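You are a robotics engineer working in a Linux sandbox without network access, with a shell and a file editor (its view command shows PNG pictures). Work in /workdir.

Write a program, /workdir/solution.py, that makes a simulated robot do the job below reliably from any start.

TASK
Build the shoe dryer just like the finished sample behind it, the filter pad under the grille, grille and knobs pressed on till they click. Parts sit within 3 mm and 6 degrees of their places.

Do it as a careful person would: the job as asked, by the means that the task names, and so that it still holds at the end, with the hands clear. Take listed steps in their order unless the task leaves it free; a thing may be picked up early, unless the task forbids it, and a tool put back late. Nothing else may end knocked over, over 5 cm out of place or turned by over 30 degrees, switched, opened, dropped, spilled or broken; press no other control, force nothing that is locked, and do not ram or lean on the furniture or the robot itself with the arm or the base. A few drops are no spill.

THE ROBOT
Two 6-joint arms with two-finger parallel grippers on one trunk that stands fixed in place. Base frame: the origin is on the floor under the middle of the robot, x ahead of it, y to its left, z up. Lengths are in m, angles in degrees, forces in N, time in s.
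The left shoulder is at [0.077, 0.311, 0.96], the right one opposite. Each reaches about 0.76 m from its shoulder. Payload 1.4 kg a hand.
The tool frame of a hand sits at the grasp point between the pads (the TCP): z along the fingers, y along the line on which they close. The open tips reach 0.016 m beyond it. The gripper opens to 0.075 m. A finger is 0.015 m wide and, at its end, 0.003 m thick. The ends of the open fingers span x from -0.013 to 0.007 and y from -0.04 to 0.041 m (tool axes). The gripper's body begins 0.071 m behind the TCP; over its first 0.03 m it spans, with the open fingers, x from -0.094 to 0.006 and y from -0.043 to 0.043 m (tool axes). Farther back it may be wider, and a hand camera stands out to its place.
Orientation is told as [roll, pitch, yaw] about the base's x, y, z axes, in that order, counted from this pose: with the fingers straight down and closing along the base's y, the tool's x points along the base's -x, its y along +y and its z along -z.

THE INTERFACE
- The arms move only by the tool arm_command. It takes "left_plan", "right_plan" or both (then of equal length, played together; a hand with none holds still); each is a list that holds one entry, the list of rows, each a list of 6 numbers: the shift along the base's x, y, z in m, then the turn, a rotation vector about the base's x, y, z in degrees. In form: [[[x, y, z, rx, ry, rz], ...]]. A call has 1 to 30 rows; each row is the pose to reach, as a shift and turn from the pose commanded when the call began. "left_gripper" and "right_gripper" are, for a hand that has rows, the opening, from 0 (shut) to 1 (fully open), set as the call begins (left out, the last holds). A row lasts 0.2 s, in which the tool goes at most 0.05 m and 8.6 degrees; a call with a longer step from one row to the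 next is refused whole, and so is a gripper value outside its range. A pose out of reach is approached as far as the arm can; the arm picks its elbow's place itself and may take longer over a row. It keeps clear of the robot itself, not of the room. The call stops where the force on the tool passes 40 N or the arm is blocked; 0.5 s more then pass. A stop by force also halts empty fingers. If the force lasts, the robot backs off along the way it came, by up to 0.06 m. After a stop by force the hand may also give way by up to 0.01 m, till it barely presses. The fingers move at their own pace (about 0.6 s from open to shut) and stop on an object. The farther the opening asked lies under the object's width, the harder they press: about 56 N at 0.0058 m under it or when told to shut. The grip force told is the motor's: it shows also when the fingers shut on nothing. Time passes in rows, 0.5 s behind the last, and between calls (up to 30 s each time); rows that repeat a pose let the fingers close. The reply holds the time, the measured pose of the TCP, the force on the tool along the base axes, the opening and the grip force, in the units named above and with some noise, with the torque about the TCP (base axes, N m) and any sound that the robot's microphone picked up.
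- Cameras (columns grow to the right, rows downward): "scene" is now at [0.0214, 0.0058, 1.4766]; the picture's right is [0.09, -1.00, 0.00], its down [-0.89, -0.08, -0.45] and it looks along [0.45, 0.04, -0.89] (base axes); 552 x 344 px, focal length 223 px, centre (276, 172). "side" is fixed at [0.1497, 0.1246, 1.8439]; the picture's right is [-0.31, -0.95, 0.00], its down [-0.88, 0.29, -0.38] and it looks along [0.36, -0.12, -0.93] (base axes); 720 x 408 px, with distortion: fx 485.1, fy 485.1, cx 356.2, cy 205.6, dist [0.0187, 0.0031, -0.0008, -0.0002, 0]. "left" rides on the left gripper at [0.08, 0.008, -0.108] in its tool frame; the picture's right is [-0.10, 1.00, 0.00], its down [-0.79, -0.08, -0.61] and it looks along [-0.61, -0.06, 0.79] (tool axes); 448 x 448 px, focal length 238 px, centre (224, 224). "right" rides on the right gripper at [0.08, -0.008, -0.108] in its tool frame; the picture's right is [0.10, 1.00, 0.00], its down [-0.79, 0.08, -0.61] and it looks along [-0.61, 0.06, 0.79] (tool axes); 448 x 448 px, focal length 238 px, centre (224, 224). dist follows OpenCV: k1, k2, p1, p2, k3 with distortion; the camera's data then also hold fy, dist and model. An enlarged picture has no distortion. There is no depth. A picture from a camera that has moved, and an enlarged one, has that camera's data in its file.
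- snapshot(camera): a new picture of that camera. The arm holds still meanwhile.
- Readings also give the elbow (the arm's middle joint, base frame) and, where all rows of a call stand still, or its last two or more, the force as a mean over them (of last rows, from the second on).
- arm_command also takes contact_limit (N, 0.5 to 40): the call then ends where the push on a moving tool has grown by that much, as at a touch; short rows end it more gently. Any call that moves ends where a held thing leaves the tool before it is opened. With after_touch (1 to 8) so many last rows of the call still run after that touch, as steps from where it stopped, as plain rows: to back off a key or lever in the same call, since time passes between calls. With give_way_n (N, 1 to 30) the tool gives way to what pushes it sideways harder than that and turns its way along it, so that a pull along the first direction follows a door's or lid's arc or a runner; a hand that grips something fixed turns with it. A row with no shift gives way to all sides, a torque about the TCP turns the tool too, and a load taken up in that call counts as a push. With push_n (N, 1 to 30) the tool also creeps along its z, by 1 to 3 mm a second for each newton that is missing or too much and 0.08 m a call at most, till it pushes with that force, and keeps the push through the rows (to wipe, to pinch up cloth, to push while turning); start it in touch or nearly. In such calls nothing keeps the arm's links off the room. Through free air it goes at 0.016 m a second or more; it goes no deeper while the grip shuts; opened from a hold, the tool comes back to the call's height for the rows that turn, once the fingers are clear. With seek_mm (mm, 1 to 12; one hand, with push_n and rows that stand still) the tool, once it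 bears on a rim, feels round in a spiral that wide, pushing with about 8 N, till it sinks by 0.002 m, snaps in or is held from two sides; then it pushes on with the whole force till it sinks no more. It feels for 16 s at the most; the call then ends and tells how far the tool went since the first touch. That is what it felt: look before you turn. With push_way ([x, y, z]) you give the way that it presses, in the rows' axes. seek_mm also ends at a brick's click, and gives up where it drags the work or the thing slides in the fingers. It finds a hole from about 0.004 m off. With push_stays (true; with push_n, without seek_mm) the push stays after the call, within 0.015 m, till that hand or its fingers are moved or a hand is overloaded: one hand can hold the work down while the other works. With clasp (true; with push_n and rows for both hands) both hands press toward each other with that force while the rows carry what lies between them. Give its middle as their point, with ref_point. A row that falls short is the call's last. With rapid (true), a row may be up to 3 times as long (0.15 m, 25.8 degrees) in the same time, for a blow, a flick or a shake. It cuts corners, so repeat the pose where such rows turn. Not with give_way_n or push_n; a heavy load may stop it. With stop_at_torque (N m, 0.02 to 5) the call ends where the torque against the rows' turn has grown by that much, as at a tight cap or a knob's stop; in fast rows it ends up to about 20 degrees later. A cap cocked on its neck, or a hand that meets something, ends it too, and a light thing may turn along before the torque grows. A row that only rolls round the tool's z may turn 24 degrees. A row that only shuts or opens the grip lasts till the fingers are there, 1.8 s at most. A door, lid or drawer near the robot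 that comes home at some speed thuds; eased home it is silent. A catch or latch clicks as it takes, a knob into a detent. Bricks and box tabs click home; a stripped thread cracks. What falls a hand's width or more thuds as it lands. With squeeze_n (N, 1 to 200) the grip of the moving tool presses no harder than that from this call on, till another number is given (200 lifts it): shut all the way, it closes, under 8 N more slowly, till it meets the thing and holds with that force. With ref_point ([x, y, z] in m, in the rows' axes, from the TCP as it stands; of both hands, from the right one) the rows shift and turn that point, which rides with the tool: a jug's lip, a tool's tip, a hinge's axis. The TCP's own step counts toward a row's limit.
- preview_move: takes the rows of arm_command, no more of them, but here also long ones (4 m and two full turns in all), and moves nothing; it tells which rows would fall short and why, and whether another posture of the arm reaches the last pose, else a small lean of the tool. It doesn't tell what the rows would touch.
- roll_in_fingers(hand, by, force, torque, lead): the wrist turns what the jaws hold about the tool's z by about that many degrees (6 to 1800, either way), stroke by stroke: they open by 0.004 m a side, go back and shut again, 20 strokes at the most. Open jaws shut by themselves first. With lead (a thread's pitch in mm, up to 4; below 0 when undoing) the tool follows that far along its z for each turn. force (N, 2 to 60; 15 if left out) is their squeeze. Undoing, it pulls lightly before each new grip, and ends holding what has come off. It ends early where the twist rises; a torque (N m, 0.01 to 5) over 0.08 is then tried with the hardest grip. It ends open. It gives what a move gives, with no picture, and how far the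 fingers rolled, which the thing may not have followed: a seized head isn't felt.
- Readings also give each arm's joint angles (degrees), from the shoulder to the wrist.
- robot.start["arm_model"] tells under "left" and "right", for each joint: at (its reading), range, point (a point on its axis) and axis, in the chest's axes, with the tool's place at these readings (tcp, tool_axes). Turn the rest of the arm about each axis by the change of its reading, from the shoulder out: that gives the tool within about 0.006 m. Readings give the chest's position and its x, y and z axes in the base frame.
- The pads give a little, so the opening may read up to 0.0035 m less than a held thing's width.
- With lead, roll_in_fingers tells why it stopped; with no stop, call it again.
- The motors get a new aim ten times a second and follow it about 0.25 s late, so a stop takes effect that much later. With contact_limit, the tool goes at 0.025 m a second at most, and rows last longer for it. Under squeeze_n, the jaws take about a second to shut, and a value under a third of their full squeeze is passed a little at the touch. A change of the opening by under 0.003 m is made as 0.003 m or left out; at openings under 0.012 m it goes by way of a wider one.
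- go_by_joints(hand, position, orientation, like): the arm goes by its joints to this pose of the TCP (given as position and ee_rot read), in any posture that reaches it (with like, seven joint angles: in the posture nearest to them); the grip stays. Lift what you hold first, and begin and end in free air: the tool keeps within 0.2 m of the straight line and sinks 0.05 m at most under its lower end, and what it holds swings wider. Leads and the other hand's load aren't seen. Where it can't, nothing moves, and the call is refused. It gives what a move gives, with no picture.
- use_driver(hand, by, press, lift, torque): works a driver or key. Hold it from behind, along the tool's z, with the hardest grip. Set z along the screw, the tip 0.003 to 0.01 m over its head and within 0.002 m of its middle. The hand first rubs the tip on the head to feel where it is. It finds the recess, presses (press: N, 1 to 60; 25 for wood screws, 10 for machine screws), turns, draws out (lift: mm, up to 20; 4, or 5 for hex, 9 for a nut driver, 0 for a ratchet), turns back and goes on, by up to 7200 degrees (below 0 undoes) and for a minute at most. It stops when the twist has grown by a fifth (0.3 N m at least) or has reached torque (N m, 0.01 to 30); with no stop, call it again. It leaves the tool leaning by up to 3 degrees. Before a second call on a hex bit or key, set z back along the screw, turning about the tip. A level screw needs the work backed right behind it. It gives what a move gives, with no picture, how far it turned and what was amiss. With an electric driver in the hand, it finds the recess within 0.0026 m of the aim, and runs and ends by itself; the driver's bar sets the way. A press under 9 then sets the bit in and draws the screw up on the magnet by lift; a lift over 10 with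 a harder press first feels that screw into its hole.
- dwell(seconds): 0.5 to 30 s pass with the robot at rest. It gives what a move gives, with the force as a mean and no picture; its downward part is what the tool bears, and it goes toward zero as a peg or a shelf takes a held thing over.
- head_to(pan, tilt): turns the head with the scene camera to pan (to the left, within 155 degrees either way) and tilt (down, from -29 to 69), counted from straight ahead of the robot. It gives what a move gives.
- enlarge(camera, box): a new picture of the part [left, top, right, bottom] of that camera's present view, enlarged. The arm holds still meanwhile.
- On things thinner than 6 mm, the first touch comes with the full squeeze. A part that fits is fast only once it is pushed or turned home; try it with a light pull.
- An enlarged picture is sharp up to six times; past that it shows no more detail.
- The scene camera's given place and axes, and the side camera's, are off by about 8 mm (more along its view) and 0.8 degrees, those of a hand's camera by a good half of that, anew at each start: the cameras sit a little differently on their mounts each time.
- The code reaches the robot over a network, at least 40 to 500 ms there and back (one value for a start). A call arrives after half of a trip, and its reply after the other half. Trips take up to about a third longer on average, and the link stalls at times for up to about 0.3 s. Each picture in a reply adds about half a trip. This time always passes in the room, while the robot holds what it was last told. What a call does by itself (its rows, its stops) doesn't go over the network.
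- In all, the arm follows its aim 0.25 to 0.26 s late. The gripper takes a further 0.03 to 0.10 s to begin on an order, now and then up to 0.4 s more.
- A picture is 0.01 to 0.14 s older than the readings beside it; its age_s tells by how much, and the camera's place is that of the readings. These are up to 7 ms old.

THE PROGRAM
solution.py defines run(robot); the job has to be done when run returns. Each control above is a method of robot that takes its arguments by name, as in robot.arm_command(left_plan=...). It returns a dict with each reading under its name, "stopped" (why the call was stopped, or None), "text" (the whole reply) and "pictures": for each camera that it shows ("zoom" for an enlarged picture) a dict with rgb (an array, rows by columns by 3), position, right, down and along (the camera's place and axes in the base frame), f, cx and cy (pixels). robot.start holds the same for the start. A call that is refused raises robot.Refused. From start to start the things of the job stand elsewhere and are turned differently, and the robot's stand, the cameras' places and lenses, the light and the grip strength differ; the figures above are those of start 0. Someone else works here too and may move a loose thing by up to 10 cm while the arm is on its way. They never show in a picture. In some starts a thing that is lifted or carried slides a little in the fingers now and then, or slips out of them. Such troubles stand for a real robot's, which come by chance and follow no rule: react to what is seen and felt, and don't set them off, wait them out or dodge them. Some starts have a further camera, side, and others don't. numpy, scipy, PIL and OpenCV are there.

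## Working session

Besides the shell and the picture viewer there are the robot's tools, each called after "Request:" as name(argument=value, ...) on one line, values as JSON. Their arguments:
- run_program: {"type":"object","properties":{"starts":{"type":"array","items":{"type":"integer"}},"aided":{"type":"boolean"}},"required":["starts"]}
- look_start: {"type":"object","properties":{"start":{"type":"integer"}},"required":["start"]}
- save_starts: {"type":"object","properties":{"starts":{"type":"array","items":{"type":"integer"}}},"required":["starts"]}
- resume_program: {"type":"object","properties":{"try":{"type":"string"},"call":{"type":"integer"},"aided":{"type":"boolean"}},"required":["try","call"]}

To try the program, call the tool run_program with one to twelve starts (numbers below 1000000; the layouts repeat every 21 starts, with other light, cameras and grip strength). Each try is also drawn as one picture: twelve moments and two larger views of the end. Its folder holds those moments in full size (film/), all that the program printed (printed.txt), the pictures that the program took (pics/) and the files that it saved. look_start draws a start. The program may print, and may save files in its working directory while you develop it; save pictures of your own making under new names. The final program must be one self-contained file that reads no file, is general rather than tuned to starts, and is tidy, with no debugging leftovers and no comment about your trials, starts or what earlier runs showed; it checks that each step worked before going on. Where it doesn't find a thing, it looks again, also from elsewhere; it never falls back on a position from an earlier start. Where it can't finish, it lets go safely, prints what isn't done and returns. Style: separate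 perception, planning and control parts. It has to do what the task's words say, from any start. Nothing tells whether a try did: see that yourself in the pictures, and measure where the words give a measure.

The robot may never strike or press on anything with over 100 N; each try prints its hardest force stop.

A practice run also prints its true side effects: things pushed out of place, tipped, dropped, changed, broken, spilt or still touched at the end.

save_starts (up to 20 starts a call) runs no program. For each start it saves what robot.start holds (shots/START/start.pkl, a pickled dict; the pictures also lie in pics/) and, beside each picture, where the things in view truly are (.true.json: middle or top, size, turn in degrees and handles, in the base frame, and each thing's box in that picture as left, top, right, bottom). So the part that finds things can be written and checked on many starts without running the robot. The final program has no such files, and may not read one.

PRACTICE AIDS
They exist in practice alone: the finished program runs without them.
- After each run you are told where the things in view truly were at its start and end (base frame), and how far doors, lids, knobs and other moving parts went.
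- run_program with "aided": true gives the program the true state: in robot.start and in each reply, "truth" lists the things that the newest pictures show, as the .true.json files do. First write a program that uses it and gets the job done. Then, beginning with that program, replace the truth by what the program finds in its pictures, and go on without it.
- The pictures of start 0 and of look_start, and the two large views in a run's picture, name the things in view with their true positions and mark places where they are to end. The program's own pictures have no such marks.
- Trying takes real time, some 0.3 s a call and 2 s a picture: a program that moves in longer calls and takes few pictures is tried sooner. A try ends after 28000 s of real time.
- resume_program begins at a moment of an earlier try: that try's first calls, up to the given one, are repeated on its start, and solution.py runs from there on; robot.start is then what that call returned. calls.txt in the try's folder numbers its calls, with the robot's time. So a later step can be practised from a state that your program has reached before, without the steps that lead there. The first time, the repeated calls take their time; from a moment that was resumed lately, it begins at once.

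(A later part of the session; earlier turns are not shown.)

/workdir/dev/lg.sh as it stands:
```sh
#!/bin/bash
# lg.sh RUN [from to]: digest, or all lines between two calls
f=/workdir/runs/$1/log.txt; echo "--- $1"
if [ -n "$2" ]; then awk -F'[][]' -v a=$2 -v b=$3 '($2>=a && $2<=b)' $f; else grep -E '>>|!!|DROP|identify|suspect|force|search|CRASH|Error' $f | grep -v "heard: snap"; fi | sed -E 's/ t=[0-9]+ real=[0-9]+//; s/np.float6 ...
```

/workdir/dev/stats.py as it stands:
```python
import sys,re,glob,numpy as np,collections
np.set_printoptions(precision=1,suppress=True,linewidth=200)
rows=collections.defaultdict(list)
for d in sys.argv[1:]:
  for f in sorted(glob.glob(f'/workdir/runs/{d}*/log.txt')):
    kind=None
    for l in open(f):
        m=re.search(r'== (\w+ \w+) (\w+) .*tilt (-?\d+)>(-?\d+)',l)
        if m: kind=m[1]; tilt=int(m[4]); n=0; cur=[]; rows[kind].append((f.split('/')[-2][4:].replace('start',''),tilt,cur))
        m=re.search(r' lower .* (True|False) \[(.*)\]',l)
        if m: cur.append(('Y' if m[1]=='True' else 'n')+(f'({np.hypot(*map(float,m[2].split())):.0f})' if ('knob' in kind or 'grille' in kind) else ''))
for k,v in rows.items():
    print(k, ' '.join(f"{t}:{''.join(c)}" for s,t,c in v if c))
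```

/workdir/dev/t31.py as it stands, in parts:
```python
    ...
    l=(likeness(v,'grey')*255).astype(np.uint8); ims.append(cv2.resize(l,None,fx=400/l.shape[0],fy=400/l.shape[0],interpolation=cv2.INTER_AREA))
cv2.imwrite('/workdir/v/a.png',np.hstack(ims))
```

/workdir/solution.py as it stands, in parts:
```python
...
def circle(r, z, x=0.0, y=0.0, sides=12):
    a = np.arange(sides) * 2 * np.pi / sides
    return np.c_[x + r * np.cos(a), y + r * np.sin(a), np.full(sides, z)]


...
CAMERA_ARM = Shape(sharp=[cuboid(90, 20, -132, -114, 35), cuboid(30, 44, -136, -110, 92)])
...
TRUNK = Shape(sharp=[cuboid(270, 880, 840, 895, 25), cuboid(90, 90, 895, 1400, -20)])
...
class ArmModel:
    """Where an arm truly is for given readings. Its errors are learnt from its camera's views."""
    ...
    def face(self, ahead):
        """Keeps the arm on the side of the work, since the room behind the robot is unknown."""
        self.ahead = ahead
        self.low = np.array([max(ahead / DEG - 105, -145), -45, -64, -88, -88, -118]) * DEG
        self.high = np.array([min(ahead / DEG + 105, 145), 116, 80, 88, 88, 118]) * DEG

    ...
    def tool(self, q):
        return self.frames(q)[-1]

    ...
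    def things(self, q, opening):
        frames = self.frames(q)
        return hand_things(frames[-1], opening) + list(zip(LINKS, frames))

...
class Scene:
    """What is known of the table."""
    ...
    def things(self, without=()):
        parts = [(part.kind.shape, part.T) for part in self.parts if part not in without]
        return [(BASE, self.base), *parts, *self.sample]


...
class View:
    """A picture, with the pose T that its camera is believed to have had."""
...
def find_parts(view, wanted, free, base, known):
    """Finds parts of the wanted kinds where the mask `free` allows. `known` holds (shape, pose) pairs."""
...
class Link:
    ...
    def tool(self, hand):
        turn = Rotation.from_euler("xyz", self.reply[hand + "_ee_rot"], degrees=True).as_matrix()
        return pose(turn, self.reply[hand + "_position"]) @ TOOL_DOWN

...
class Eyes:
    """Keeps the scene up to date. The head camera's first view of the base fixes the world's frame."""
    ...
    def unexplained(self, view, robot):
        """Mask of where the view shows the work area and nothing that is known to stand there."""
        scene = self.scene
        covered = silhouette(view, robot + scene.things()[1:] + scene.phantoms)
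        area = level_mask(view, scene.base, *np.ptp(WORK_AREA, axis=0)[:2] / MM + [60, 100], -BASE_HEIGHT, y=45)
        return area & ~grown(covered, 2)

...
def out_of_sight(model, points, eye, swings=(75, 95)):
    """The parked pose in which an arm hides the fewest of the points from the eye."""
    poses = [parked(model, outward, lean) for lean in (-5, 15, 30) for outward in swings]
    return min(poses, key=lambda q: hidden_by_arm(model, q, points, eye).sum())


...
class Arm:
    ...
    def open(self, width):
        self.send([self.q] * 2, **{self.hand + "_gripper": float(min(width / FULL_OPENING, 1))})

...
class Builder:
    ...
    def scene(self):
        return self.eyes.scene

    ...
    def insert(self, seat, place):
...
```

```bash
cd /workdir && ls runs/024_start4 | grep -v '^[dr][0-9]' ; ls runs; ls shots | head -30; for r in runs/*; do ls $r/s0*.pkl 2>/dev/null | head -1; done; head -20 runs/024_start4/log.txt | cut -c1-250; cat src/b_robot.py
```

```text
calls.txt
film
film.png
log.txt
pics
printed.txt
s0014.pkl
s0047.pkl
s0132.pkl
solution.py
019_start5
020_start1
020_start14
020_start3
021_start1008
021_start1010
021_start1013
021_start1014
021_start11
021_start14
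021_start3
021_start7
022_start14
023_start14
024_start10
024_start17
024_start19
024_start2
024_start35
024_start4
024_start6
024_start8
024_start9
0
1
10
11
12
13
14
15
16
17
18
19
2
3
4
5
6
7
8
9
runs/019_start5/s0017.pkl
runs/020_start1/s0014.pkl
runs/020_start14/s0012.pkl
runs/020_start3/s0014.pkl
runs/021_start1008/s0016.pkl
runs/021_start1010/s0014.pkl
runs/021_start1013/s0016.pkl
runs/021_start1014/s0014.pkl
runs/021_start11/s0014.pkl
runs/021_start14/s0012.pkl
runs/021_start3/s0014.pkl
runs/021_start7/s0014.pkl
runs/024_start10/s0014.pkl
runs/024_start17/s0014.pkl
runs/024_start19/s0016.pkl
runs/024_start2/s0014.pkl
runs/024_start35/s0010.pkl
runs/024_start4/s0014.pkl
runs/024_start6/s0016.pkl
runs/024_start8/s0014.pkl
runs/024_start9/s0014.pkl
[8] base [528.6 -24.1 777.1] -90.14391077612547 [('heat ', 48, 1), ('timer', 98, 1), ('cedar', 0, 1), ('short', 31, 1), ('short', 93, 1), ('mitte', 31, 1), ('mitte', 93, 1), ('long ', -93, 1), ('long ', -31, 1), ('shoe ', -93, 1), ('shoe ', -31, 1)] 
[14] search: missing 13 found 12 still ['filter grille']
[14] true base? [519.6 -20. 790.] [0.4 -0. -0. -0. -0. -0.]
[28] tips left (array([-0.8, -0.1, 0.3]), array([-0.2, -0. , 0.1]))
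[28] calib left 7 res [0.8 0.8 0.5 0.1 0.1 0.1] [0.4 -0.1 0.8 -1.4 -0.7 0.9 0.5 0.3 -0. 5.4 -5.7 -10.2 0.3 -0.2 0.2 1. -4.6 2.1 -0.1 -0.2 0.2] [102.9 99.2 98.1]
[44] tips right (array([-1.1, -1.6, 1.3]), array([-0.2, -0.3, 0.1]))
[44] calib right 7 res [0.6 0.5 0.3 0.1 0.1 0.1] [-0.1 -0.1 0.4 1.8 -1.7 -4.8 0.4 0.1 0.3 15.9 4.4 -13.8 -0.2 -0.2 -0.1 0.8 2.7 -5.6 0. -0.3 0.2] [98.1 98.8 103.2]
[47] search: missing 1 found [('filter grille', [619.0, -57.0, 763.0], np.float64(0.0))] still []
[52] identify filter grille 0.57 at [576. -43.4 748.9] tilt 90 e[204.5 -133.2 15.8] t0 12s
[54] == filter pad left seat cost 1.5 w 60 tilt 10>10 from [403.4 -65.8 727.1] to [497.1 46. 757.1] t=180 real=257
[58] look 0.84 moved [-3. -4.5 2.1 -0.2 0.1 0.1] e[-3. -4.5 2.1] t0 tool err 
[61] look 0.89 moved [0.6 1. 0.1 -0.1 0.2 -0.1] e[-2.4 -3.5 2.2] t0 tool err [-0.1 0.4 -0.5 0.1 0.2 -0.2]
[64] hold 0.82 [1.4 0.1 -3.8 -0.2 -2.4 0.4] w 0.0595
[68] seat 0.91 [-0.4 -3.7 39.4 -0.3 -5.2 -0.5] dhold [1.2 -0.2 0.3 -4.9] e[0.1 0.3 1.4] t3
[68] >> Setback: the filter pad has shifted too far in the fingers.
[71] hold 0.84 [-0.2 -0.1 0.4 0. 1.1 -0.] w 0.0595
[84] == filter pad left seat cost 1.7 w 32 tilt 5>5 from [370.9 35.6 727.1] to [497.1 46. 757.1] t=238 real=320
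[87] look 0.91 moved [-0.6 -1.8 1.6 0.3 0.6 -0.4] e[-1.4 -2.5 1.6] t0 tool err 
[90] look 0.84 moved [-0.6 0.2 0.7 -0.6 -0.5 0.1] e[-2.1 -2.3 2.3] t0 tool err [-0.4 -0.3 0.8 -0.8 -0.6 0.2]
[93] hold 0.89 [0.4 -0.2 -1.5 0.2 1.4 0.6] w 0.0317
SIDES = {"left": 1, "right": -1}
UPPER_ARM, FOREARM, WRIST, HAND = 0.264, (0.245, 0, 0.06), 0.074, (0.044, 0, 0.1663)
TOOL_DOWN = rot(1, np.pi)
STIFFNESS = np.array([75, 75, 75, 14, 10, 10])   # of the joints, in N m per radian
STRAIGHT = -np.arctan2(FOREARM[0], FOREARM[2])   # the elbow's angle in a stretched arm


def shoulder_of(side):
    return shift(0.06, 0.3 * side, 0.96)


def chain(side, q):
    """Frames of the shoulder, upper arm, forearm, wrist and tool for joint angles along q's last axis."""
    q = np.moveaxis(q, -1, 0)
    shoulder = shoulder_of(side) @ rot(2, q[0]) @ shift(x=0.02)
    upper = shoulder @ rot(1, q[1])
    fore = upper @ shift(z=UPPER_ARM) @ rot(1, q[2])
    wrist = fore @ shift(*FOREARM) @ rot(1, q[3])
    return shoulder, upper, fore, wrist, wrist @ shift(x=WRIST) @ rot(2, q[4]) @ rot(0, q[5]) @ rot(1, np.pi / 2) @ shift(*HAND)


def solve(side, T):
    """Joint angles for tool poses. Out of reach, the arm points toward them, nearly stretched."""
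    flange = inv(shoulder_of(side)) @ T @ inv(shift(*HAND)) @ rot(1, -np.pi / 2)
    x, y, z = np.moveaxis(flange[..., :3, 3], -1, 0)
    swing = np.arctan2(y, x)
    M = rot(2, -swing) @ flange
    pitch = (np.arctan2(-M[..., 2, 0], M[..., 0, 0]) + np.pi / 2) % (2 * np.pi) - np.pi / 2
    out, up = np.hypot(x, y) - 0.02 - WRIST * np.cos(pitch), z + WRIST * np.sin(pitch)
    fore = norm(np.array(FOREARM))
    stretch = (out ** 2 + up ** 2 - UPPER_ARM ** 2 - fore ** 2) / (2 * UPPER_ARM * fore)
    bend = np.arccos(np.clip(stretch, -1, np.cos(5 * DEG)))
    lean = np.arctan2(out, up) - np.arctan2(fore * np.sin(bend), UPPER_ARM + fore * np.cos(bend))
    elbow = bend + STRAIGHT
    yaw, roll = np.arcsin(np.clip(M[..., 1, 0], -1, 1)), np.arctan2(-M[..., 1, 2], M[..., 1, 1])
    return np.stack([swing, lean, elbow, pitch - lean - elbow, yaw, roll], -1)


def pressing(side, q, sideways):
    """By how much to command the joints beyond q for each newton with which the fingers are to press downward.

    A command that goes straight down also pushes along a slanting hand, which may slide the work over the table.
    That share of the push is held to `sideways`.
    """
    pinches = (chain(side, q + 1e-5 * np.eye(7, 6))[-1] @ shift(z=PINCH))[:, :3, 3]
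    J = (pinches[:6] - pinches[6]).T / 1e-5
    force = np.linalg.solve(J / STIFFNESS @ J.T, UP)
    force /= -force[2]
    force[:2] /= max(norm(force[:2]) / sideways, 1)
    return force @ J / STIFFNESS


def finger_shape(side):
    """A finger in the tool's frame, with its inner face at y = 0."""
    tip, kink, root, foot = (rect(6 - back, thick, z, (6 + back) / 2, side * thick / 2)
                             for back, thick, z in ((-6, 3, 14), (-26, 8.5, -12), (-47, 18, -40), (-94, 28, -62)))
    return Shape(sharp=[np.vstack([tip, kink]), np.vstack([kink, root]), np.vstack([root, foot])])


FINGERS = {side: finger_shape(side) for side in (-1, 1)}
PALM = Shape(sharp=[cuboid(100, 90, -104, -62, -44), cylinder(33, -200, -104, -44, sides=12)])
CAMERA_ARM = Shape(sharp=[cuboid(90, 20, -132, -114, 35), cuboid(30, 44, -136, -110, 92)])
LINKS = [Shape(sharp=[cuboid(110, 110, -75, 40, -10)]),
         Shape(sharp=[cuboid(70, 84, -30, 290)]),
         Shape(sharp=[cuboid(130, 100, -40, 95, 25), cuboid(200, 70, 25, 95, 180)]),
         Shape(sharp=[cuboid(140, 70, -35, 95, 38)])]
TRUNK = Shape(sharp=[cuboid(270, 880, 840, 895, 25), cuboid(90, 90, 895, 1400, -20)])

# For collision checks, the hand as spheres (x, y, z, radius). A finger's y counts from its inner face.
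FINGER_SPHERES = MM * np.array([(x, r, z, r) for z, r, xs in (
    (13.5, 1.5, (-5, 5)), (5, 2.5, (-10, 3.5)), (-3, 3.5, (-17, -7, 2)), (-13, 4.5, (-24, -12, 1)),
    (-25, 6.5, (-30, -16, -2)), (-39, 9, (-40, -22, -4)), (-57, 13, (-84, -58, -32, -8))) for x in xs])
HAND_SPHERES = MM * np.array([(x, y, -84, 24) for x in (-72, -44, -16) for y in (-22, 22)]
                             + [(-44, 0, z, 36) for z in (-120, -150, -180)]
                             + [(x, 0, -122, 15) for x in (10, 35, 60)] + [(89, y, -116, 21) for y in (-8, 8)])
FOREARM_SPHERES = MM * np.array([(x, 0, 60, 42) for x in (85, 125, 165, 205, 245)])
WRIST_SPHERES = MM * np.array([(37, 0, 0, 40), (74, 0, 55, 45)])


def hand_spheres(opening):
    """The hand's spheres in the tool's frame, for an opening or an array of them."""
    finger = FINGER_SPHERES + np.multiply.outer(opening, [0, 0.5, 0, 0])[..., None, :]
    body = np.broadcast_to(HAND_SPHERES, finger.shape[:-2] + HAND_SPHERES.shape)
    return np.concatenate([finger, finger * [1, -1, 1, 1], body], -2)


def carried(T, spheres):
    centres = apply(T, spheres[..., :3])
    return np.concatenate([centres, np.broadcast_to(spheres[..., 3:], centres.shape[:-1] + (1,))], -1)


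def hand_things(tool, opening):
    return [(FINGERS[side], tool @ shift(y=side * opening / 2)) for side in FINGERS] + [(PALM, tool)]


def fingertips(opening):
    tips = [solid + [0, side * opening / 2, 0] for side in FINGERS for solid in FINGERS[side].solids[:2]]
    return Shape(smooth=np.array(tips) / MM)


class ArmModel:
    """Where an arm truly is for given readings. Its errors are learnt from its camera's views."""

    # Errors: the six joints' zeros, the sag of three joints per metre of lever, the arm's root, the camera's mount.
    PRIOR = np.r_[np.array([1.5, 2, 2, 3, 3, 3, 1.5, 1.5, 1.5]) * DEG, spread(15, [0.3, 0.3, 1]), spread([4, 4, 7], 0.5)]
    UNEXPLAINED = spread(0.7, 0.2)
    TCP_DOUBT = np.array([0.3, 0.5, 1.5]) * MM

    def __init__(self, side, lens, ahead):
        self.side, self.lens = side, lens
        self.errors, self.covariance = np.zeros(len(self.PRIOR)), np.diag(self.PRIOR ** 2)
        self.sightings, self.tcps = [], []
        self.face(ahead)

    def face(self, ahead):
        """Keeps the arm on the side of the work, since the room behind the robot is unknown."""
        self.ahead = ahead
        self.low = np.array([max(ahead / DEG - 105, -145), -45, -64, -88, -88, -118]) * DEG
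        self.high = np.array([min(ahead / DEG + 105, 145), 116, 80, 88, 88, 118]) * DEG

    def slack(self, q):
        """How far the joints are from their limits."""
        return np.minimum(q - self.low, self.high - q).min(-1)

    def bias(self, q, errors):
        _, upper, fore, wrist, tool = chain(self.side, q)
        hand = (tool @ shift(-0.044, 0, -0.1))[..., :2, 3]
        outward = np.stack([np.cos(q[..., 0]), np.sin(q[..., 0])], -1)
        levers = np.stack([((hand - joint[..., :2, 3]) * outward).sum(-1) for joint in (upper, fore, wrist)], -1)
        return errors[:6] + (levers * errors[6:9]) @ np.eye(6)[1:4]

    def root(self, errors):
        return shoulder_of(self.side) @ twist(errors[9:15]) @ inv(shoulder_of(self.side))

    def frames(self, q, errors=None):
        errors = self.errors if errors is None else errors
        return [self.root(errors) @ frame for frame in chain(self.side, q + self.bias(q, errors))]

    def tool(self, q):
        return self.frames(q)[-1]

    def camera(self, q, errors=None):
        errors = self.errors if errors is None else errors
        return self.frames(q, errors)[-1] @ self.lens @ twist(errors[15:])

    @property
    def mount(self):
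        """The camera's pose in the tool's frame."""
        return self.lens @ twist(self.errors[15:])

    def joints_at(self, camera):
        return self.joints(camera @ inv(self.mount))

    def joints(self, T):
        """The readings at which the tool truly has these poses. Out of reach, they lie beyond the limits."""
        true = solve(self.side, inv(self.root(self.errors)) @ T)
        return true - self.bias(true - self.errors[:6], self.errors)

    def things(self, q, opening):
        frames = self.frames(q)
        return hand_things(frames[-1], opening) + list(zip(LINKS, frames))

    def link_spheres(self, q):
        _, _, fore, wrist, _ = self.frames(q)
        return np.concatenate([carried(fore, FOREARM_SPHERES), carried(wrist, WRIST_SPHERES)], -2)

    def doubt(self, q, T):
        """Covariance, in its own frame, of where a thing at T will appear to the camera."""
        seen = inv(self.camera(q)) @ T
        steps = np.eye(len(self.errors)) * 1e-5
        J = np.array([untwist(inv(T) @ self.camera(q, self.errors + step) @ seen) for step in steps]).T / 1e-5
        return J @ self.covariance @ J.T + np.diag(self.UNEXPLAINED ** 2)

    def learn(self, q, base, seen, information):
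        """Takes in that the base, standing at `base`, had the pose `seen` in the camera's frame."""
        covariance = inv(information + np.eye(6)) + np.diag(self.UNEXPLAINED ** 2)
        self.sightings.append((q, inv(base), seen, np.linalg.cholesky(inv(covariance)).T))
        self.refit()

    def learn_tcp(self, seen):
        """Takes in where the TCP lies in the camera's frame."""
        self.tcps.append(seen)
        self.refit()

    def refit(self):
        qs, into_base, seens, weights = map(np.array, zip(*self.sightings))

        def misfit(scaled):
            errors = scaled * self.PRIOR
            off = into_base @ self.camera(qs, errors) @ seens
            off = np.c_[off[:, :3, 3], Rotation.from_matrix(off[:, :3, :3]).as_rotvec()]
            tcp = np.reshape(self.tcps, (-1, 3)) - inv(self.lens @ twist(errors[15:]))[:3, 3]
            return np.r_[np.einsum("nij,nj->ni", weights, off).ravel(), (tcp / self.TCP_DOUBT).ravel(), scaled]

        result = least_squares(misfit, self.errors / self.PRIOR, loss="soft_l1", f_scale=2.5)
        self.errors = result.x * self.PRIOR
        self.covariance = inv(result.jac.T @ result.jac) * np.outer(self.PRIOR, self.PRIOR)
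```

```bash
cd /workdir && python3 dev/stats.py 024 2>&1 | tail -30; for s in 2 6 10 17 19; do dev/lg.sh 024_start$s; done
```

```text
filter pad 20:nnY 10:Y 0:Y 10:Y 45:Y 5:Y 25:Y 20:Y 0:Y
filter grille 20:Y(1) 0:Y(0) 0:Y(0) 5:Y(0) 5:Y(1) 0:Y(1)
heat knob 30:Y(2) 0:Y(1) 20:Y(0) 20:Y(0) 30:Y(2) 25:Y(0) 0:Y(1) 0:Y(1)
timer knob 0:Y(1) -5:Y(1) 0:Y(1) 0:Y(0) 0:Y(0) 0:Y(1) 0:Y(1) 0:Y(1)
cedar block 10:Y 40:Y 25:Y 5:Y 25:Y 15:Y -10:Y 30:nY
short duct 20:Y 20:Y 25:Y 35:Y 30:Y 45:Y 15:Y 25:Y 45:Y 50:Y 40:Y 55:Y 0:Y 15:Y 25:Y 30:Y
mitten nozzle 30:Y 20:Y 30:Y 40:Y 40:Y 25:Y -35:Y 20:Y 50:Y 25:Y 30:Y 55:Y 10:Y 15:Y 40:Y 55:Y
long duct 40:Y 60:Y 20:Y 65:Y 25:Y 45:Y 30:Y 50:Y 30:Y 25:Y 45:Y 30:Y 15:Y 20:Y 65:Y
shoe nozzle 55:Y 35:Y 25:Y 30:Y 30:Y 35:Y 40:Y 30:Y 30:Y 30:Y 40:Y 25:Y 10:Y 25:Y
--- 024_start2
[14] search: missing 13 found 13 still []
[618] >> end cpu=121 514MB
[618] forces [1.3 2.9 6.5 7.4]
[618] >> The shoe dryer is built.
--- 024_start6
[16] search: missing 13 found 13 still []
[649] >> end cpu=119 505MB
[649] forces [1.3 3.2 5.9 6.3]
[649] >> The shoe dryer is built.
--- 024_start10
[14] search: missing 13 found 13 still []
[675] >> end cpu=121 418MB
[675] forces [1.2 2.6 6.1 8.2]
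[675] >> The shoe dryer is built.
--- 024_start17
[14] search: missing 13 found 13 still []
[56] >> Setback: the filter pad has shifted too far in the fingers.
[405] >> Setback: the long duct isn't where it was.
[415] identify long duct 0.86 at [601.2 59.5 817.6] tilt 0 e[-1.4 -1.9 -0.6] t0 2s
[472] >> Setback: the long duct isn't where it was.
[483] identify long duct 0.82 at [600.3 61.1 819.5] tilt 0 e[-2.3 -0.2 1.3] t0 12s
[632] >> end cpu=140 490MB
[632] forces [1.3 2.8 6.5 8.]
[632] >> The shoe dryer is built.
--- 024_start19
[16] search: missing 13 found 13 still []
[52] >> Setback: the filter pad isn't where it was.
[62] search: missing 1 found [('filter pad', [431.0, -238.0, 730.0], (1.0))] still []
[66] identify filter pad 0.92 at [429.1 -239.1 743.] tilt 1 e[-1.2 -1.5 4.4] t0 1s
[120] >> Setback: the filter pad doesn't sit right.
[640] >> end cpu=106 455MB
[640] forces [1.4 2.9 5.5 7.3]
[640] >> The shoe dryer is built.
```

```bash
cd /workdir && cat > dev/t32.py <<'EOF'
import sys,pickle,glob,time,json; sys.path.insert(0,'/workdir')
import solution as S
from solution import *
print=S._print
np.set_printoptions(precision=2,suppress=True,linewidth=200)
KINDS={k.name:k for k in vars(S).values() if isinstance(k,Kind)}
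def load(r):
    f=sorted(glob.glob(f'/workdir/runs/{r}/s0*.pkl'))[0]
    rgb,f,c,T,base,known,miss=pickle.load(open(f,'rb'))
    rec=pickle.load(open(sorted(glob.glob(f'/workdir/runs/{r}/r0*.pkl'))[0],'rb'))
    return View(rgb,f,c,T),base,[KINDS[m] for m in miss],rec
v,base,miss,rec=load(sys.argv[1])
print([ (n) for n,X in rec['others']])
others=[(eval(n),X) for n,X in rec['others']]
sample=others[-15:]
robot=[(TRUNK,np.eye(4))]
for side in (1,-1):
    m=ArmModel(side,np.eye(4),0); m.face(np.arctan2(base[1,1],base[0,1])); q=out_of_sight(m,Scene(base).work_points,v.T)
    robot+=m.things(q,.075)+[(CAMERA_ARM,m.tool(q))]
class E: pass
e=E(); e.scene=Scene(base,sample)
free=Eyes.unexplained(e,v,robot)
old=S.seeds
def seeds(view,colour,free,scale,most):
    for k,p in enumerate(old(view,colour,free,scale,most)):
        if colour=='grey': print(k,most,p,scale); cv2.circle(im,p,4,(255,0,0),-1); cv2.putText(im,str(k),p,0,.5,(0,255,0))
        yield p
S.seeds=seeds
im=v.rgb.copy(); im[free==0]//=2
t=time.time()
for f in find_parts(v,miss,free,base,robot+e.scene.things()): print(f.kind.name,round(f.score,2),f.T[:3,3],f.T[2,2])
print(time.time()-t)
cv2.imwrite('/workdir/v/a.png',im[...,::-1])
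EOF
python3 dev/t32.py 024_start4
```

```text
['DRYER_BASE.shape', 'HEAT_KNOB.shape', 'CEDAR.shape', 'SHORT_DUCT.shape', 'SHORT_DUCT.shape', 'PAD.shape', 'SHOE.shape', 'MITTEN.shape', 'SHOE.shape', 'LONG_DUCT.shape', 'TIMER_KNOB.shape', 'LONG_DUCT.shape', 'MITTEN.shape', 'PLINTH', 'DRYER_BASE.shape', 'PAD.shape', 'GRILLE.shape', 'HEAT_KNOB.shape', 'TIMER_KNOB.shape', 'CEDAR.shape', 'SHORT_DUCT.shape', 'SHORT_DUCT.shape', 'MITTEN.shape', 'MITTEN.shape', 'LONG_DUCT.shape', 'LONG_DUCT.shape', 'SHOE.shape', 'SHOE.shape']
0 25 (531, 287) 13
1 25 (826, 215) 13
2 25 (1035, 420) 13
3 25 (738, 337) 13
4 25 (767, 336) 13
5 25 (651, 352) 13
6 25 (731, 283) 13
7 25 (790, 281) 13
heat knob 0.98 [0.43 0.32 0.73] 0.9999999923988623
cedar block 0.94 [ 0.63 -0.32  0.73] 0.9999999885361205
short duct 0.92 [0.56 0.29 0.73] 0.9999999059095179
short duct 0.92 [ 0.64 -0.03  0.73] 0.9999997599142001
filter pad 0.9 [ 0.4  -0.07  0.73] 0.9999999090303849
shoe nozzle 0.9 [0.36 0.36 0.73] 0.9999995780432962
mitten nozzle 0.89 [0.69 0.09 0.73] 0.9999996848726325
shoe nozzle 0.86 [ 0.48 -0.32  0.73] 0.9999999023668823
long duct 0.82 [ 0.61 -0.03  0.73] 0.9999998431393431
timer knob 0.81 [ 0.4  -0.42  0.73] 0.9999999676934073
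long duct 0.81 [0.49 0.16 0.73] 0.999998883359502
mitten nozzle 0.75 [ 0.5  -0.4   0.73] 0.9999999081446058
15.096662759780884
```

View /workdir/v/a.png

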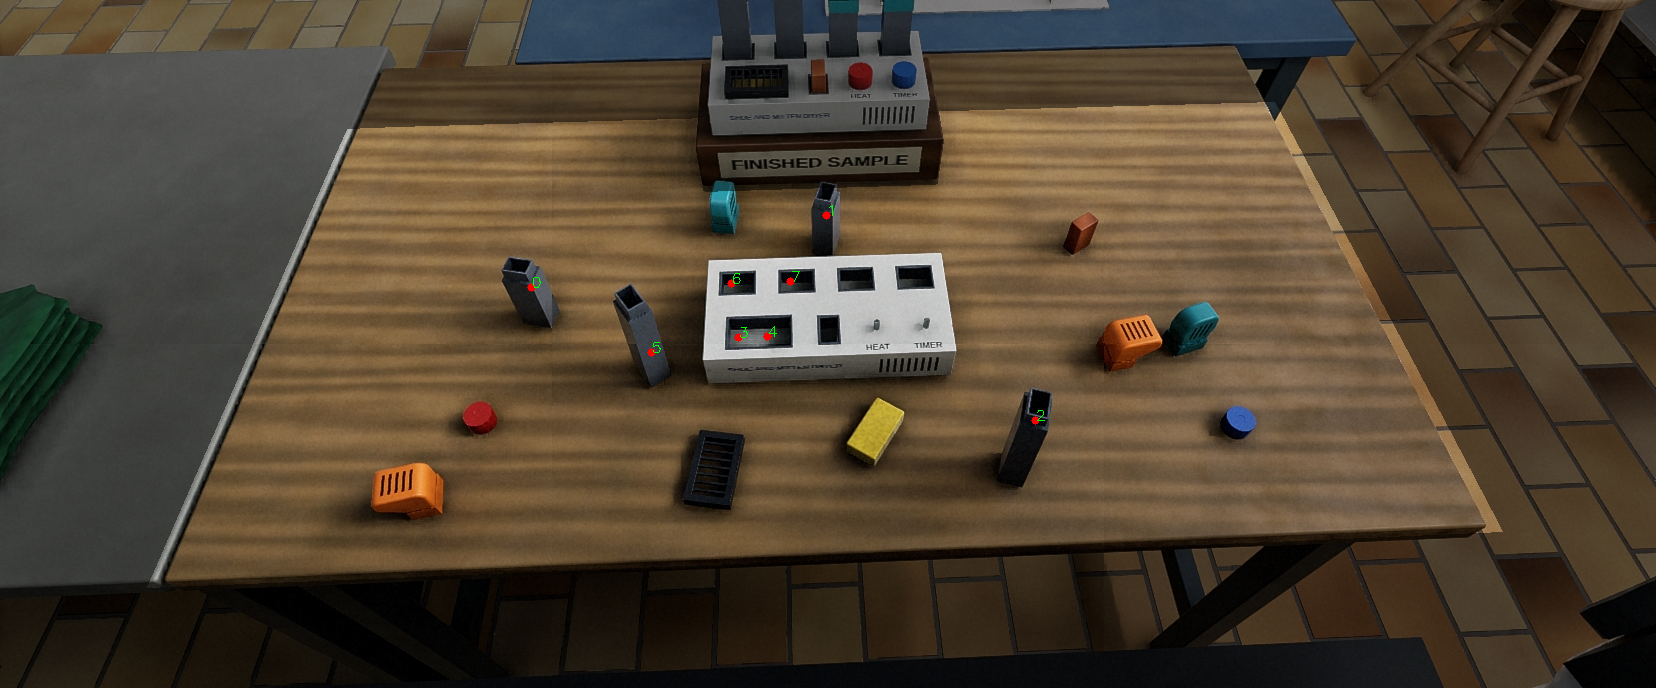

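```bash
cd /workdir && python3 dev/t32.py 024_start8 | tail -42
```

```text
['DRYER_BASE.shape', 'CEDAR.shape', 'HEAT_KNOB.shape', 'SHOE.shape', 'LONG_DUCT.shape', 'SHOE.shape', 'LONG_DUCT.shape', 'TIMER_KNOB.shape', 'PAD.shape', 'SHORT_DUCT.shape', 'MITTEN.shape', 'SHORT_DUCT.shape', 'MITTEN.shape', 'PLINTH', 'DRYER_BASE.shape', 'PAD.shape', 'GRILLE.shape', 'HEAT_KNOB.shape', 'TIMER_KNOB.shape', 'CEDAR.shape', 'SHORT_DUCT.shape', 'SHORT_DUCT.shape', 'MITTEN.shape', 'MITTEN.shape', 'LONG_DUCT.shape', 'LONG_DUCT.shape', 'SHOE.shape', 'SHOE.shape']
0 25 (551, 141) 11
1 25 (285, 164) 11
2 25 (618, 285) 11
3 25 (678, 97) 11
4 25 (537, 262) 11
5 25 (513, 268) 11
6 25 (595, 268) 11
cedar block 0.97 [ 0.5  -0.48  0.74] 0.9999999981931017
heat knob 0.97 [ 0.35 -0.02  0.74] 0.9999999821446182
shoe nozzle 0.95 [0.5  0.11 0.74] 0.9999999763032063
long duct 0.94 [0.69 0.04 0.74] 0.9999998864778104
shoe nozzle 0.94 [ 0.28 -0.28  0.74] 0.9999999941704879
long duct 0.93 [ 0.57 -0.48  0.74] 0.9999992968602168
timer knob 0.92 [ 0.3  -0.5   0.74] 0.999999988345833
filter pad 0.91 [ 0.33 -0.37  0.74] 0.9999998900484725
short duct 0.91 [ 0.36 -0.27  0.74] 0.9999999146734465
mitten nozzle 0.86 [ 0.48 -0.01  0.74] 0.9999998093898568
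filter grille 0.84 [ 0.38 -0.29  0.77] 0.00023149907675939805
short duct 0.83 [ 0.61 -0.3   0.74] 0.9999999948314101
mitten nozzle 0.82 [ 0.36 -0.44  0.74] 0.9999999978564035
11.373817682266235
```

View /workdir/v/a.png

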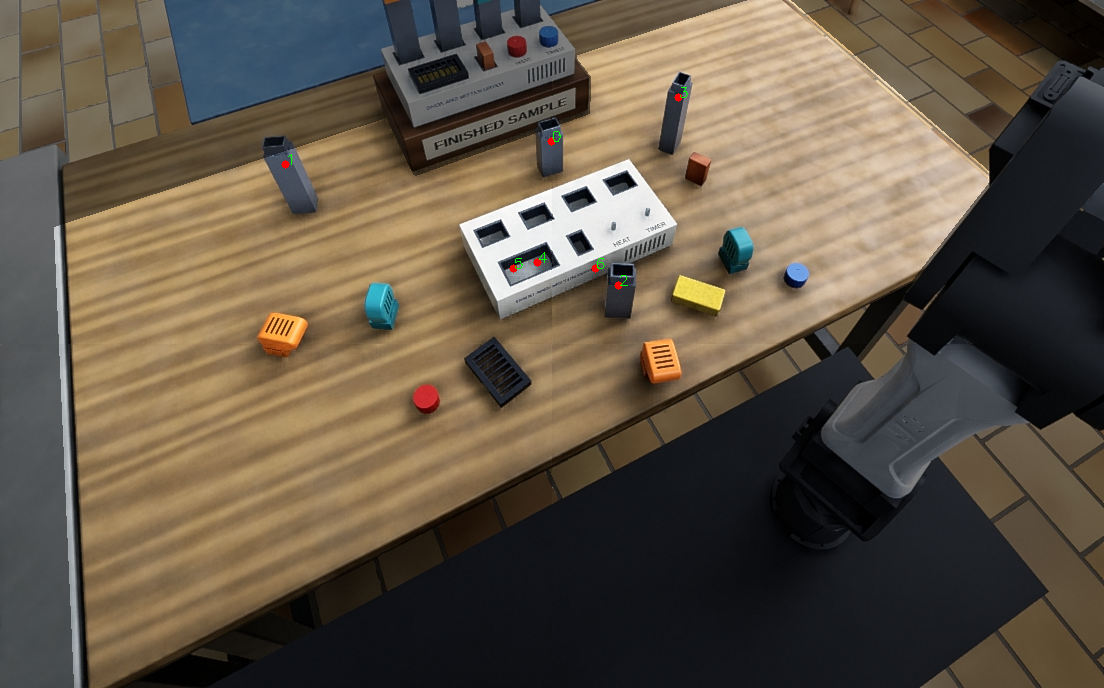

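```bash
cd /workdir && head -30 src/a_geometry.py; grep -h identify runs/*/log.txt | cut -c1-110; grep -h -E 'suspect|search: missing [0-9] ' runs/021_start10*/log.txt | sed 's/np.float64//g' | cut -c1-150 | head -70
```

```text
"""Builds the shoe dryer like the finished sample that stands behind it.

The file has five parts: geometry, models, perception, planning and control.
Poses are 4x4 matrices and lengths are in metres, except for the shape tables, which are in millimetres.
"""
import itertools
import re
from collections import Counter
from dataclasses import dataclass, field
from functools import cached_property

import cv2
import numpy as np
from scipy.optimize import least_squares
from scipy.sparse.csgraph import dijkstra
from scipy.spatial import ConvexHull
from scipy.spatial.transform import Rotation

# ======================================================================================================
# Geometry
# ======================================================================================================

MM = 1e-3
DEG = np.pi / 180


def rot(axis, angle):
    """Pose that turns about axis 0, 1 or 2. An array of angles gives an array of poses."""
    angle = np.asarray(angle, float)
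    out = np.zeros(angle.shape + (4, 4))
[66] identify filter pad 0.95 at [348.3 -11.2 735.6] tilt 1 e[-1.5 1.9 0.1] t0 1s
[93] identify filter pad 0.95 at [348.9 -9.5 735.4] tilt 1 e[-1.9 1.6 -0.1] t0 2s
[241] identify heat knob 0.89 at [383.2 114.9 737.4] tilt 1 e[-3.9 -0.9 1.8] t0 1s
[184] identify timer knob 0.85 at [465.6 -460.2 751.9] tilt 1 e[-1. 1.5 1.7] t0 1s
[207] identify timer knob 0.83 at [475.7 -501.6 750.9] tilt 179 e[-0.4 0.9 0.8] t180 1s
[233] identify timer knob 0.95 at [367.9 12.3 752.2] tilt 180 e[-0.8 1.9 2.] t180 1s
[289] identify timer knob 0.92 at [386.5 168.9 752.9] tilt 180 e[-1.5 1.4 2.8] t179 1s
[336] identify timer knob 0.95 at [383.2 167.9 753.3] tilt 180 e[-1.9 2.4 3.2] t179 1s
[366] identify timer knob 0.95 at [383.4 167.9 753.4] tilt 180 e[-1.7 2.4 3.2] t179 1s
[411] identify timer knob 0.93 at [385.7 169. 753.2] tilt 180 e[-1.3 1.4 3.] t180 1s
[457] identify timer knob 0.96 at [379.6 168.1 753.3] tilt 180 e[-1.4 -0.4 3.2] t180 1s
[486] identify timer knob 0.95 at [361.1 88.1 757.6] tilt 91 e[-1.8 1.8 2.4] t90 1s
[607] identify short duct 0.87 at [351.8 -78.9 753.9] tilt 90 e[0.2 -0. 0.8] t90 2s
[683] identify short duct 0.85 at [365.5 96.1 789.] tilt 0 e[0.7 2.8 0.8] t0 1s
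[775] identify mitten nozzle 0.95 at [557.8 118.7 771.7] tilt 0 e[-0.8 1.4 1.5] t0 1s
[1106] identify shoe nozzle 0.91 at [393.1 97.4 758.3] tilt 56 e[-0.7 -0.3 2.1] t56 3s
[1136] identify shoe nozzle 0.89 at [401.9 211.2 766.2] tilt 1 e[-2.7 2.5 2.] t0 3s
[187] identify filter grille 0.63 at [413.5 33.7 776.4] tilt 90 e[-2. 2.4 1.1] t90 7s
[68] identify filter pad 0.87 at [368.9 -259.3 761.6] tilt 2 e[-3.1 0.3 1.1] t0 1s
[399] identify timer knob 0.08 at [442.1 -292.5 765.1] tilt 90 e[-31.6 53.7 -41.4] t0 6s
[457] identify short duct 0.91 at [548.3 -197.6 763.4] tilt 90 e[-0.2 0.5 -0.1] t90 2s
[554] identify mitten nozzle 0.86 at [410.7 109.3 780.5] tilt 180 e[-1.3 -0.8 -0.1] t178 2s
[580] identify short duct 0.89 at [346. -258.9 800.] tilt 1 e[-201.9 -62.5 36.4] t90 2s
[693] identify mitten nozzle 0.90 at [332. 155.5 780.3] tilt 180 e[-0.4 -0.3 -0.2] t180 2s
[719] identify mitten nozzle 0.94 at [328.3 -0.8 764.6] tilt 92 e[-0.8 -0.5 1.] t93 2s
[870] identify shoe nozzle 0.94 at [387.5 294.6 778.6] tilt 179 e[-1. 2.3 4.] t180 2s
[897] identify shoe nozzle 0.87 at [488.1 -348.1 768.1] tilt 90 e[-0.1 0.5 -0.4] t90 2s
[901] identify timer knob 0.96 at [469.3 -307.2 760.] tilt 180 e[-1.2 0.2 -0.5] t180 1s
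[928] identify timer knob 0.96 at [307.4 57.8 762.3] tilt 180 e[-2.2 1.8 1.8] t179 1s
[977] identify timer knob 0.94 at [325. 132.7 761.3] tilt 180 e[-1.2 -0.1 0.7] t179 1s
[1020] identify timer knob 0.99 at [528.7 327.2 760.9] tilt 180 e[-0.1 0.1 0.3] t180 1s
[1064] identify timer knob 0.98 at [526.5 326.7 760.8] tilt 180 e[-0.3 -0.4 0.3] t180 1s
[1110] identify timer knob 0.95 at [323.5 134.6 761.1] tilt 180 e[-0.7 -0.2 0.6] t179 1s
[1156] identify timer knob 0.97 at [529. 328.2 760.8] tilt 180 e[0.2 0.1 0.3] t180 1s
[1182] identify timer knob 0.96 at [528.9 331.9 760.6] tilt 180 e[0. -0.3 0.1] t180 1s
[1229] identify timer knob 0.93 at [325.9 134.3 760.9] tilt 180 e[-1.3 0.5 0.4] t180 1s
[1269] identify timer knob 0.99 at [529.1 327.7 760.9] tilt 180 e[0.2 -0.4 0.3] t180 1s
[1315] identify timer knob 0.94 at [327.3 132.1 761.1] tilt 179 e[-1.9 0.4 0.6] t180 1s
[1355] identify shoe nozzle 0.90 at [426.9 294.2 775.8] tilt 90 e[38.4 2.3 1.3] t180 2s
[1425] identify shoe nozzle 0.91 at [352.8 276.3 771.8] tilt 89 e[-35.6 -16.2 -2.8] t180 2s
[1450] identify shoe nozzle 0.92 at [428.7 409. 775.8] tilt 1 e[39.2 117.1 1.2] t180 2s
[1064] identify long duct 0.93 at [462.6 44.2 741.1] tilt 90 e[-0.3 -0. 0.4] t90 1s
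[825] identify shoe nozzle 0.95 at [424.8 60.5 753.9] tilt 0 e[-2.6 0.3 1.9] t0 3s
[415] identify long duct 0.86 at [601.2 59.5 817.6] tilt 0 e[-1.4 -1.9 -0.6] t0 2s
[483] identify long duct 0.82 at [600.3 61.1 819.5] tilt 0 e[-2.3 -0.2 1.3] t0 12s
[66] identify filter pad 0.92 at [429.1 -239.1 743.] tilt 1 e[-1.2 -1.5 4.4] t0 1s
[52] identify filter grille 0.57 at [576. -43.4 748.9] tilt 90 e[204.5 -133.2 15.8] t0 12s
[136] identify heat knob 0.95 at [369.4 308.3 740.1] tilt 0 e[-1.1 4. 4.] t0 1s
[328] identify long duct 0.63 at [546.1 -7.1 790.] tilt 141 e[61.4 -165. -4.1] t0 11s
[48] identify filter grille 0.64 at [392.1 -314.9 783.4] tilt 68 e[42.5 -207.7 40.9] t0 9s
[95] identify filter grille 0.49 at [380.1 -295.5 821.7] tilt 115 e[30.6 -188.3 79.3] t0 9s
[151] identify filter grille 0.69 at [392.6 -292.1 784.4] tilt 70 e[43.1 -185. 41.9] t0 9s
[182] identify filter grille 0.76 at [434.6 -317.1 742.1] tilt 0 e[85. -210.1 -0.4] t0 9s
[62] search: missing 1 found [('filter pad', [350.0, -13.0, 727.0], (1.0))] still []
[89] search: missing 1 found [('filter pad', [351.0, -11.0, 727.0], (1.0))] still []
[238] search: missing 1 found [('heat knob', [387.0, 115.0, 727.0], (1.0))] still []
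[181] search: missing 1 found [('timer knob', [467.0, -463.0, 741.0], (1.0))] still []
[204] search: missing 1 found [('timer knob', [476.0, -503.0, 741.0], (1.0))] still []
[362] search: missing 1 found [('timer knob', [384.0, 167.0, 741.0], (1.0))] still []
[604] search: missing 1 found [('short duct', [394.0, -58.0, 753.0], (0.0))] still []
[1102] search: missing 1 found [('shoe nozzle', [397.0, 122.0, 752.0], (0.6))] still []
[65] search: missing 1 found [('filter pad', [372.0, -260.0, 752.0], (1.0))] still []
[349] search: missing 1 found [] still ['timer knob']
[351] search: missing 1 found [] still ['timer knob']
[353] search: missing 1 found [] still ['timer knob']
[357] search: missing 1 found [] still ['timer knob']
[359] search: missing 1 found [] still ['timer knob']
[362] search: missing 1 found [] still ['timer knob']
[364] search: missing 1 found [] still ['timer knob']
[367] search: missing 1 found [] still ['timer knob']
[369] search: missing 1 found [] still ['timer knob']
[373] search: missing 1 found [] still ['timer knob']
[375] search: missing 1 found [] still ['timer knob']
[378] search: missing 1 found [] still ['timer knob']
[380] search: missing 1 found [] still ['timer knob']
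[383] search: missing 1 found [] still ['timer knob']
[385] search: missing 1 found [] still ['timer knob']
[388] search: missing 1 found [] still ['timer knob']
[390] search: missing 1 found [] still ['timer knob']
[393] search: missing 1 found [] still ['timer knob']
[395] search: missing 1 found [('timer knob', [454.0, -308.0, 765.0], (-0.0))] still []
[435] search: missing 1 found [] still ['timer knob']
[454] search: missing 2 found [('short duct', [581.0, -164.0, 763.0], (0.0))] still ['timer knob']
[531] search: missing 1 found [] still ['timer knob']
[550] search: missing 2 found [('mitten nozzle', [412.0, 111.0, 810.0], (-1.0))] still ['timer knob']
[577] search: missing 1 found [] still ['timer knob']
[612] search: missing 1 found [] still ['timer knob']
[667] search: missing 1 found [] still ['timer knob']
[690] search: missing 1 found [] still ['timer knob']
[716] search: missing 1 found [] still ['timer knob']
[759] search: missing 1 found [] still ['timer knob']
[797] search: missing 1 found [] still ['timer knob']
[847] search: missing 1 found [] still ['timer knob']
[866] search: missing 2 found [('shoe nozzle', [386.0, 303.0, 797.0], (-1.0))] still ['timer knob']
[894] search: missing 1 found [] still ['timer knob']
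[894] suspect timer knob [470.7 -295.6 751.5] e[0. 11.8 0.] t180
```

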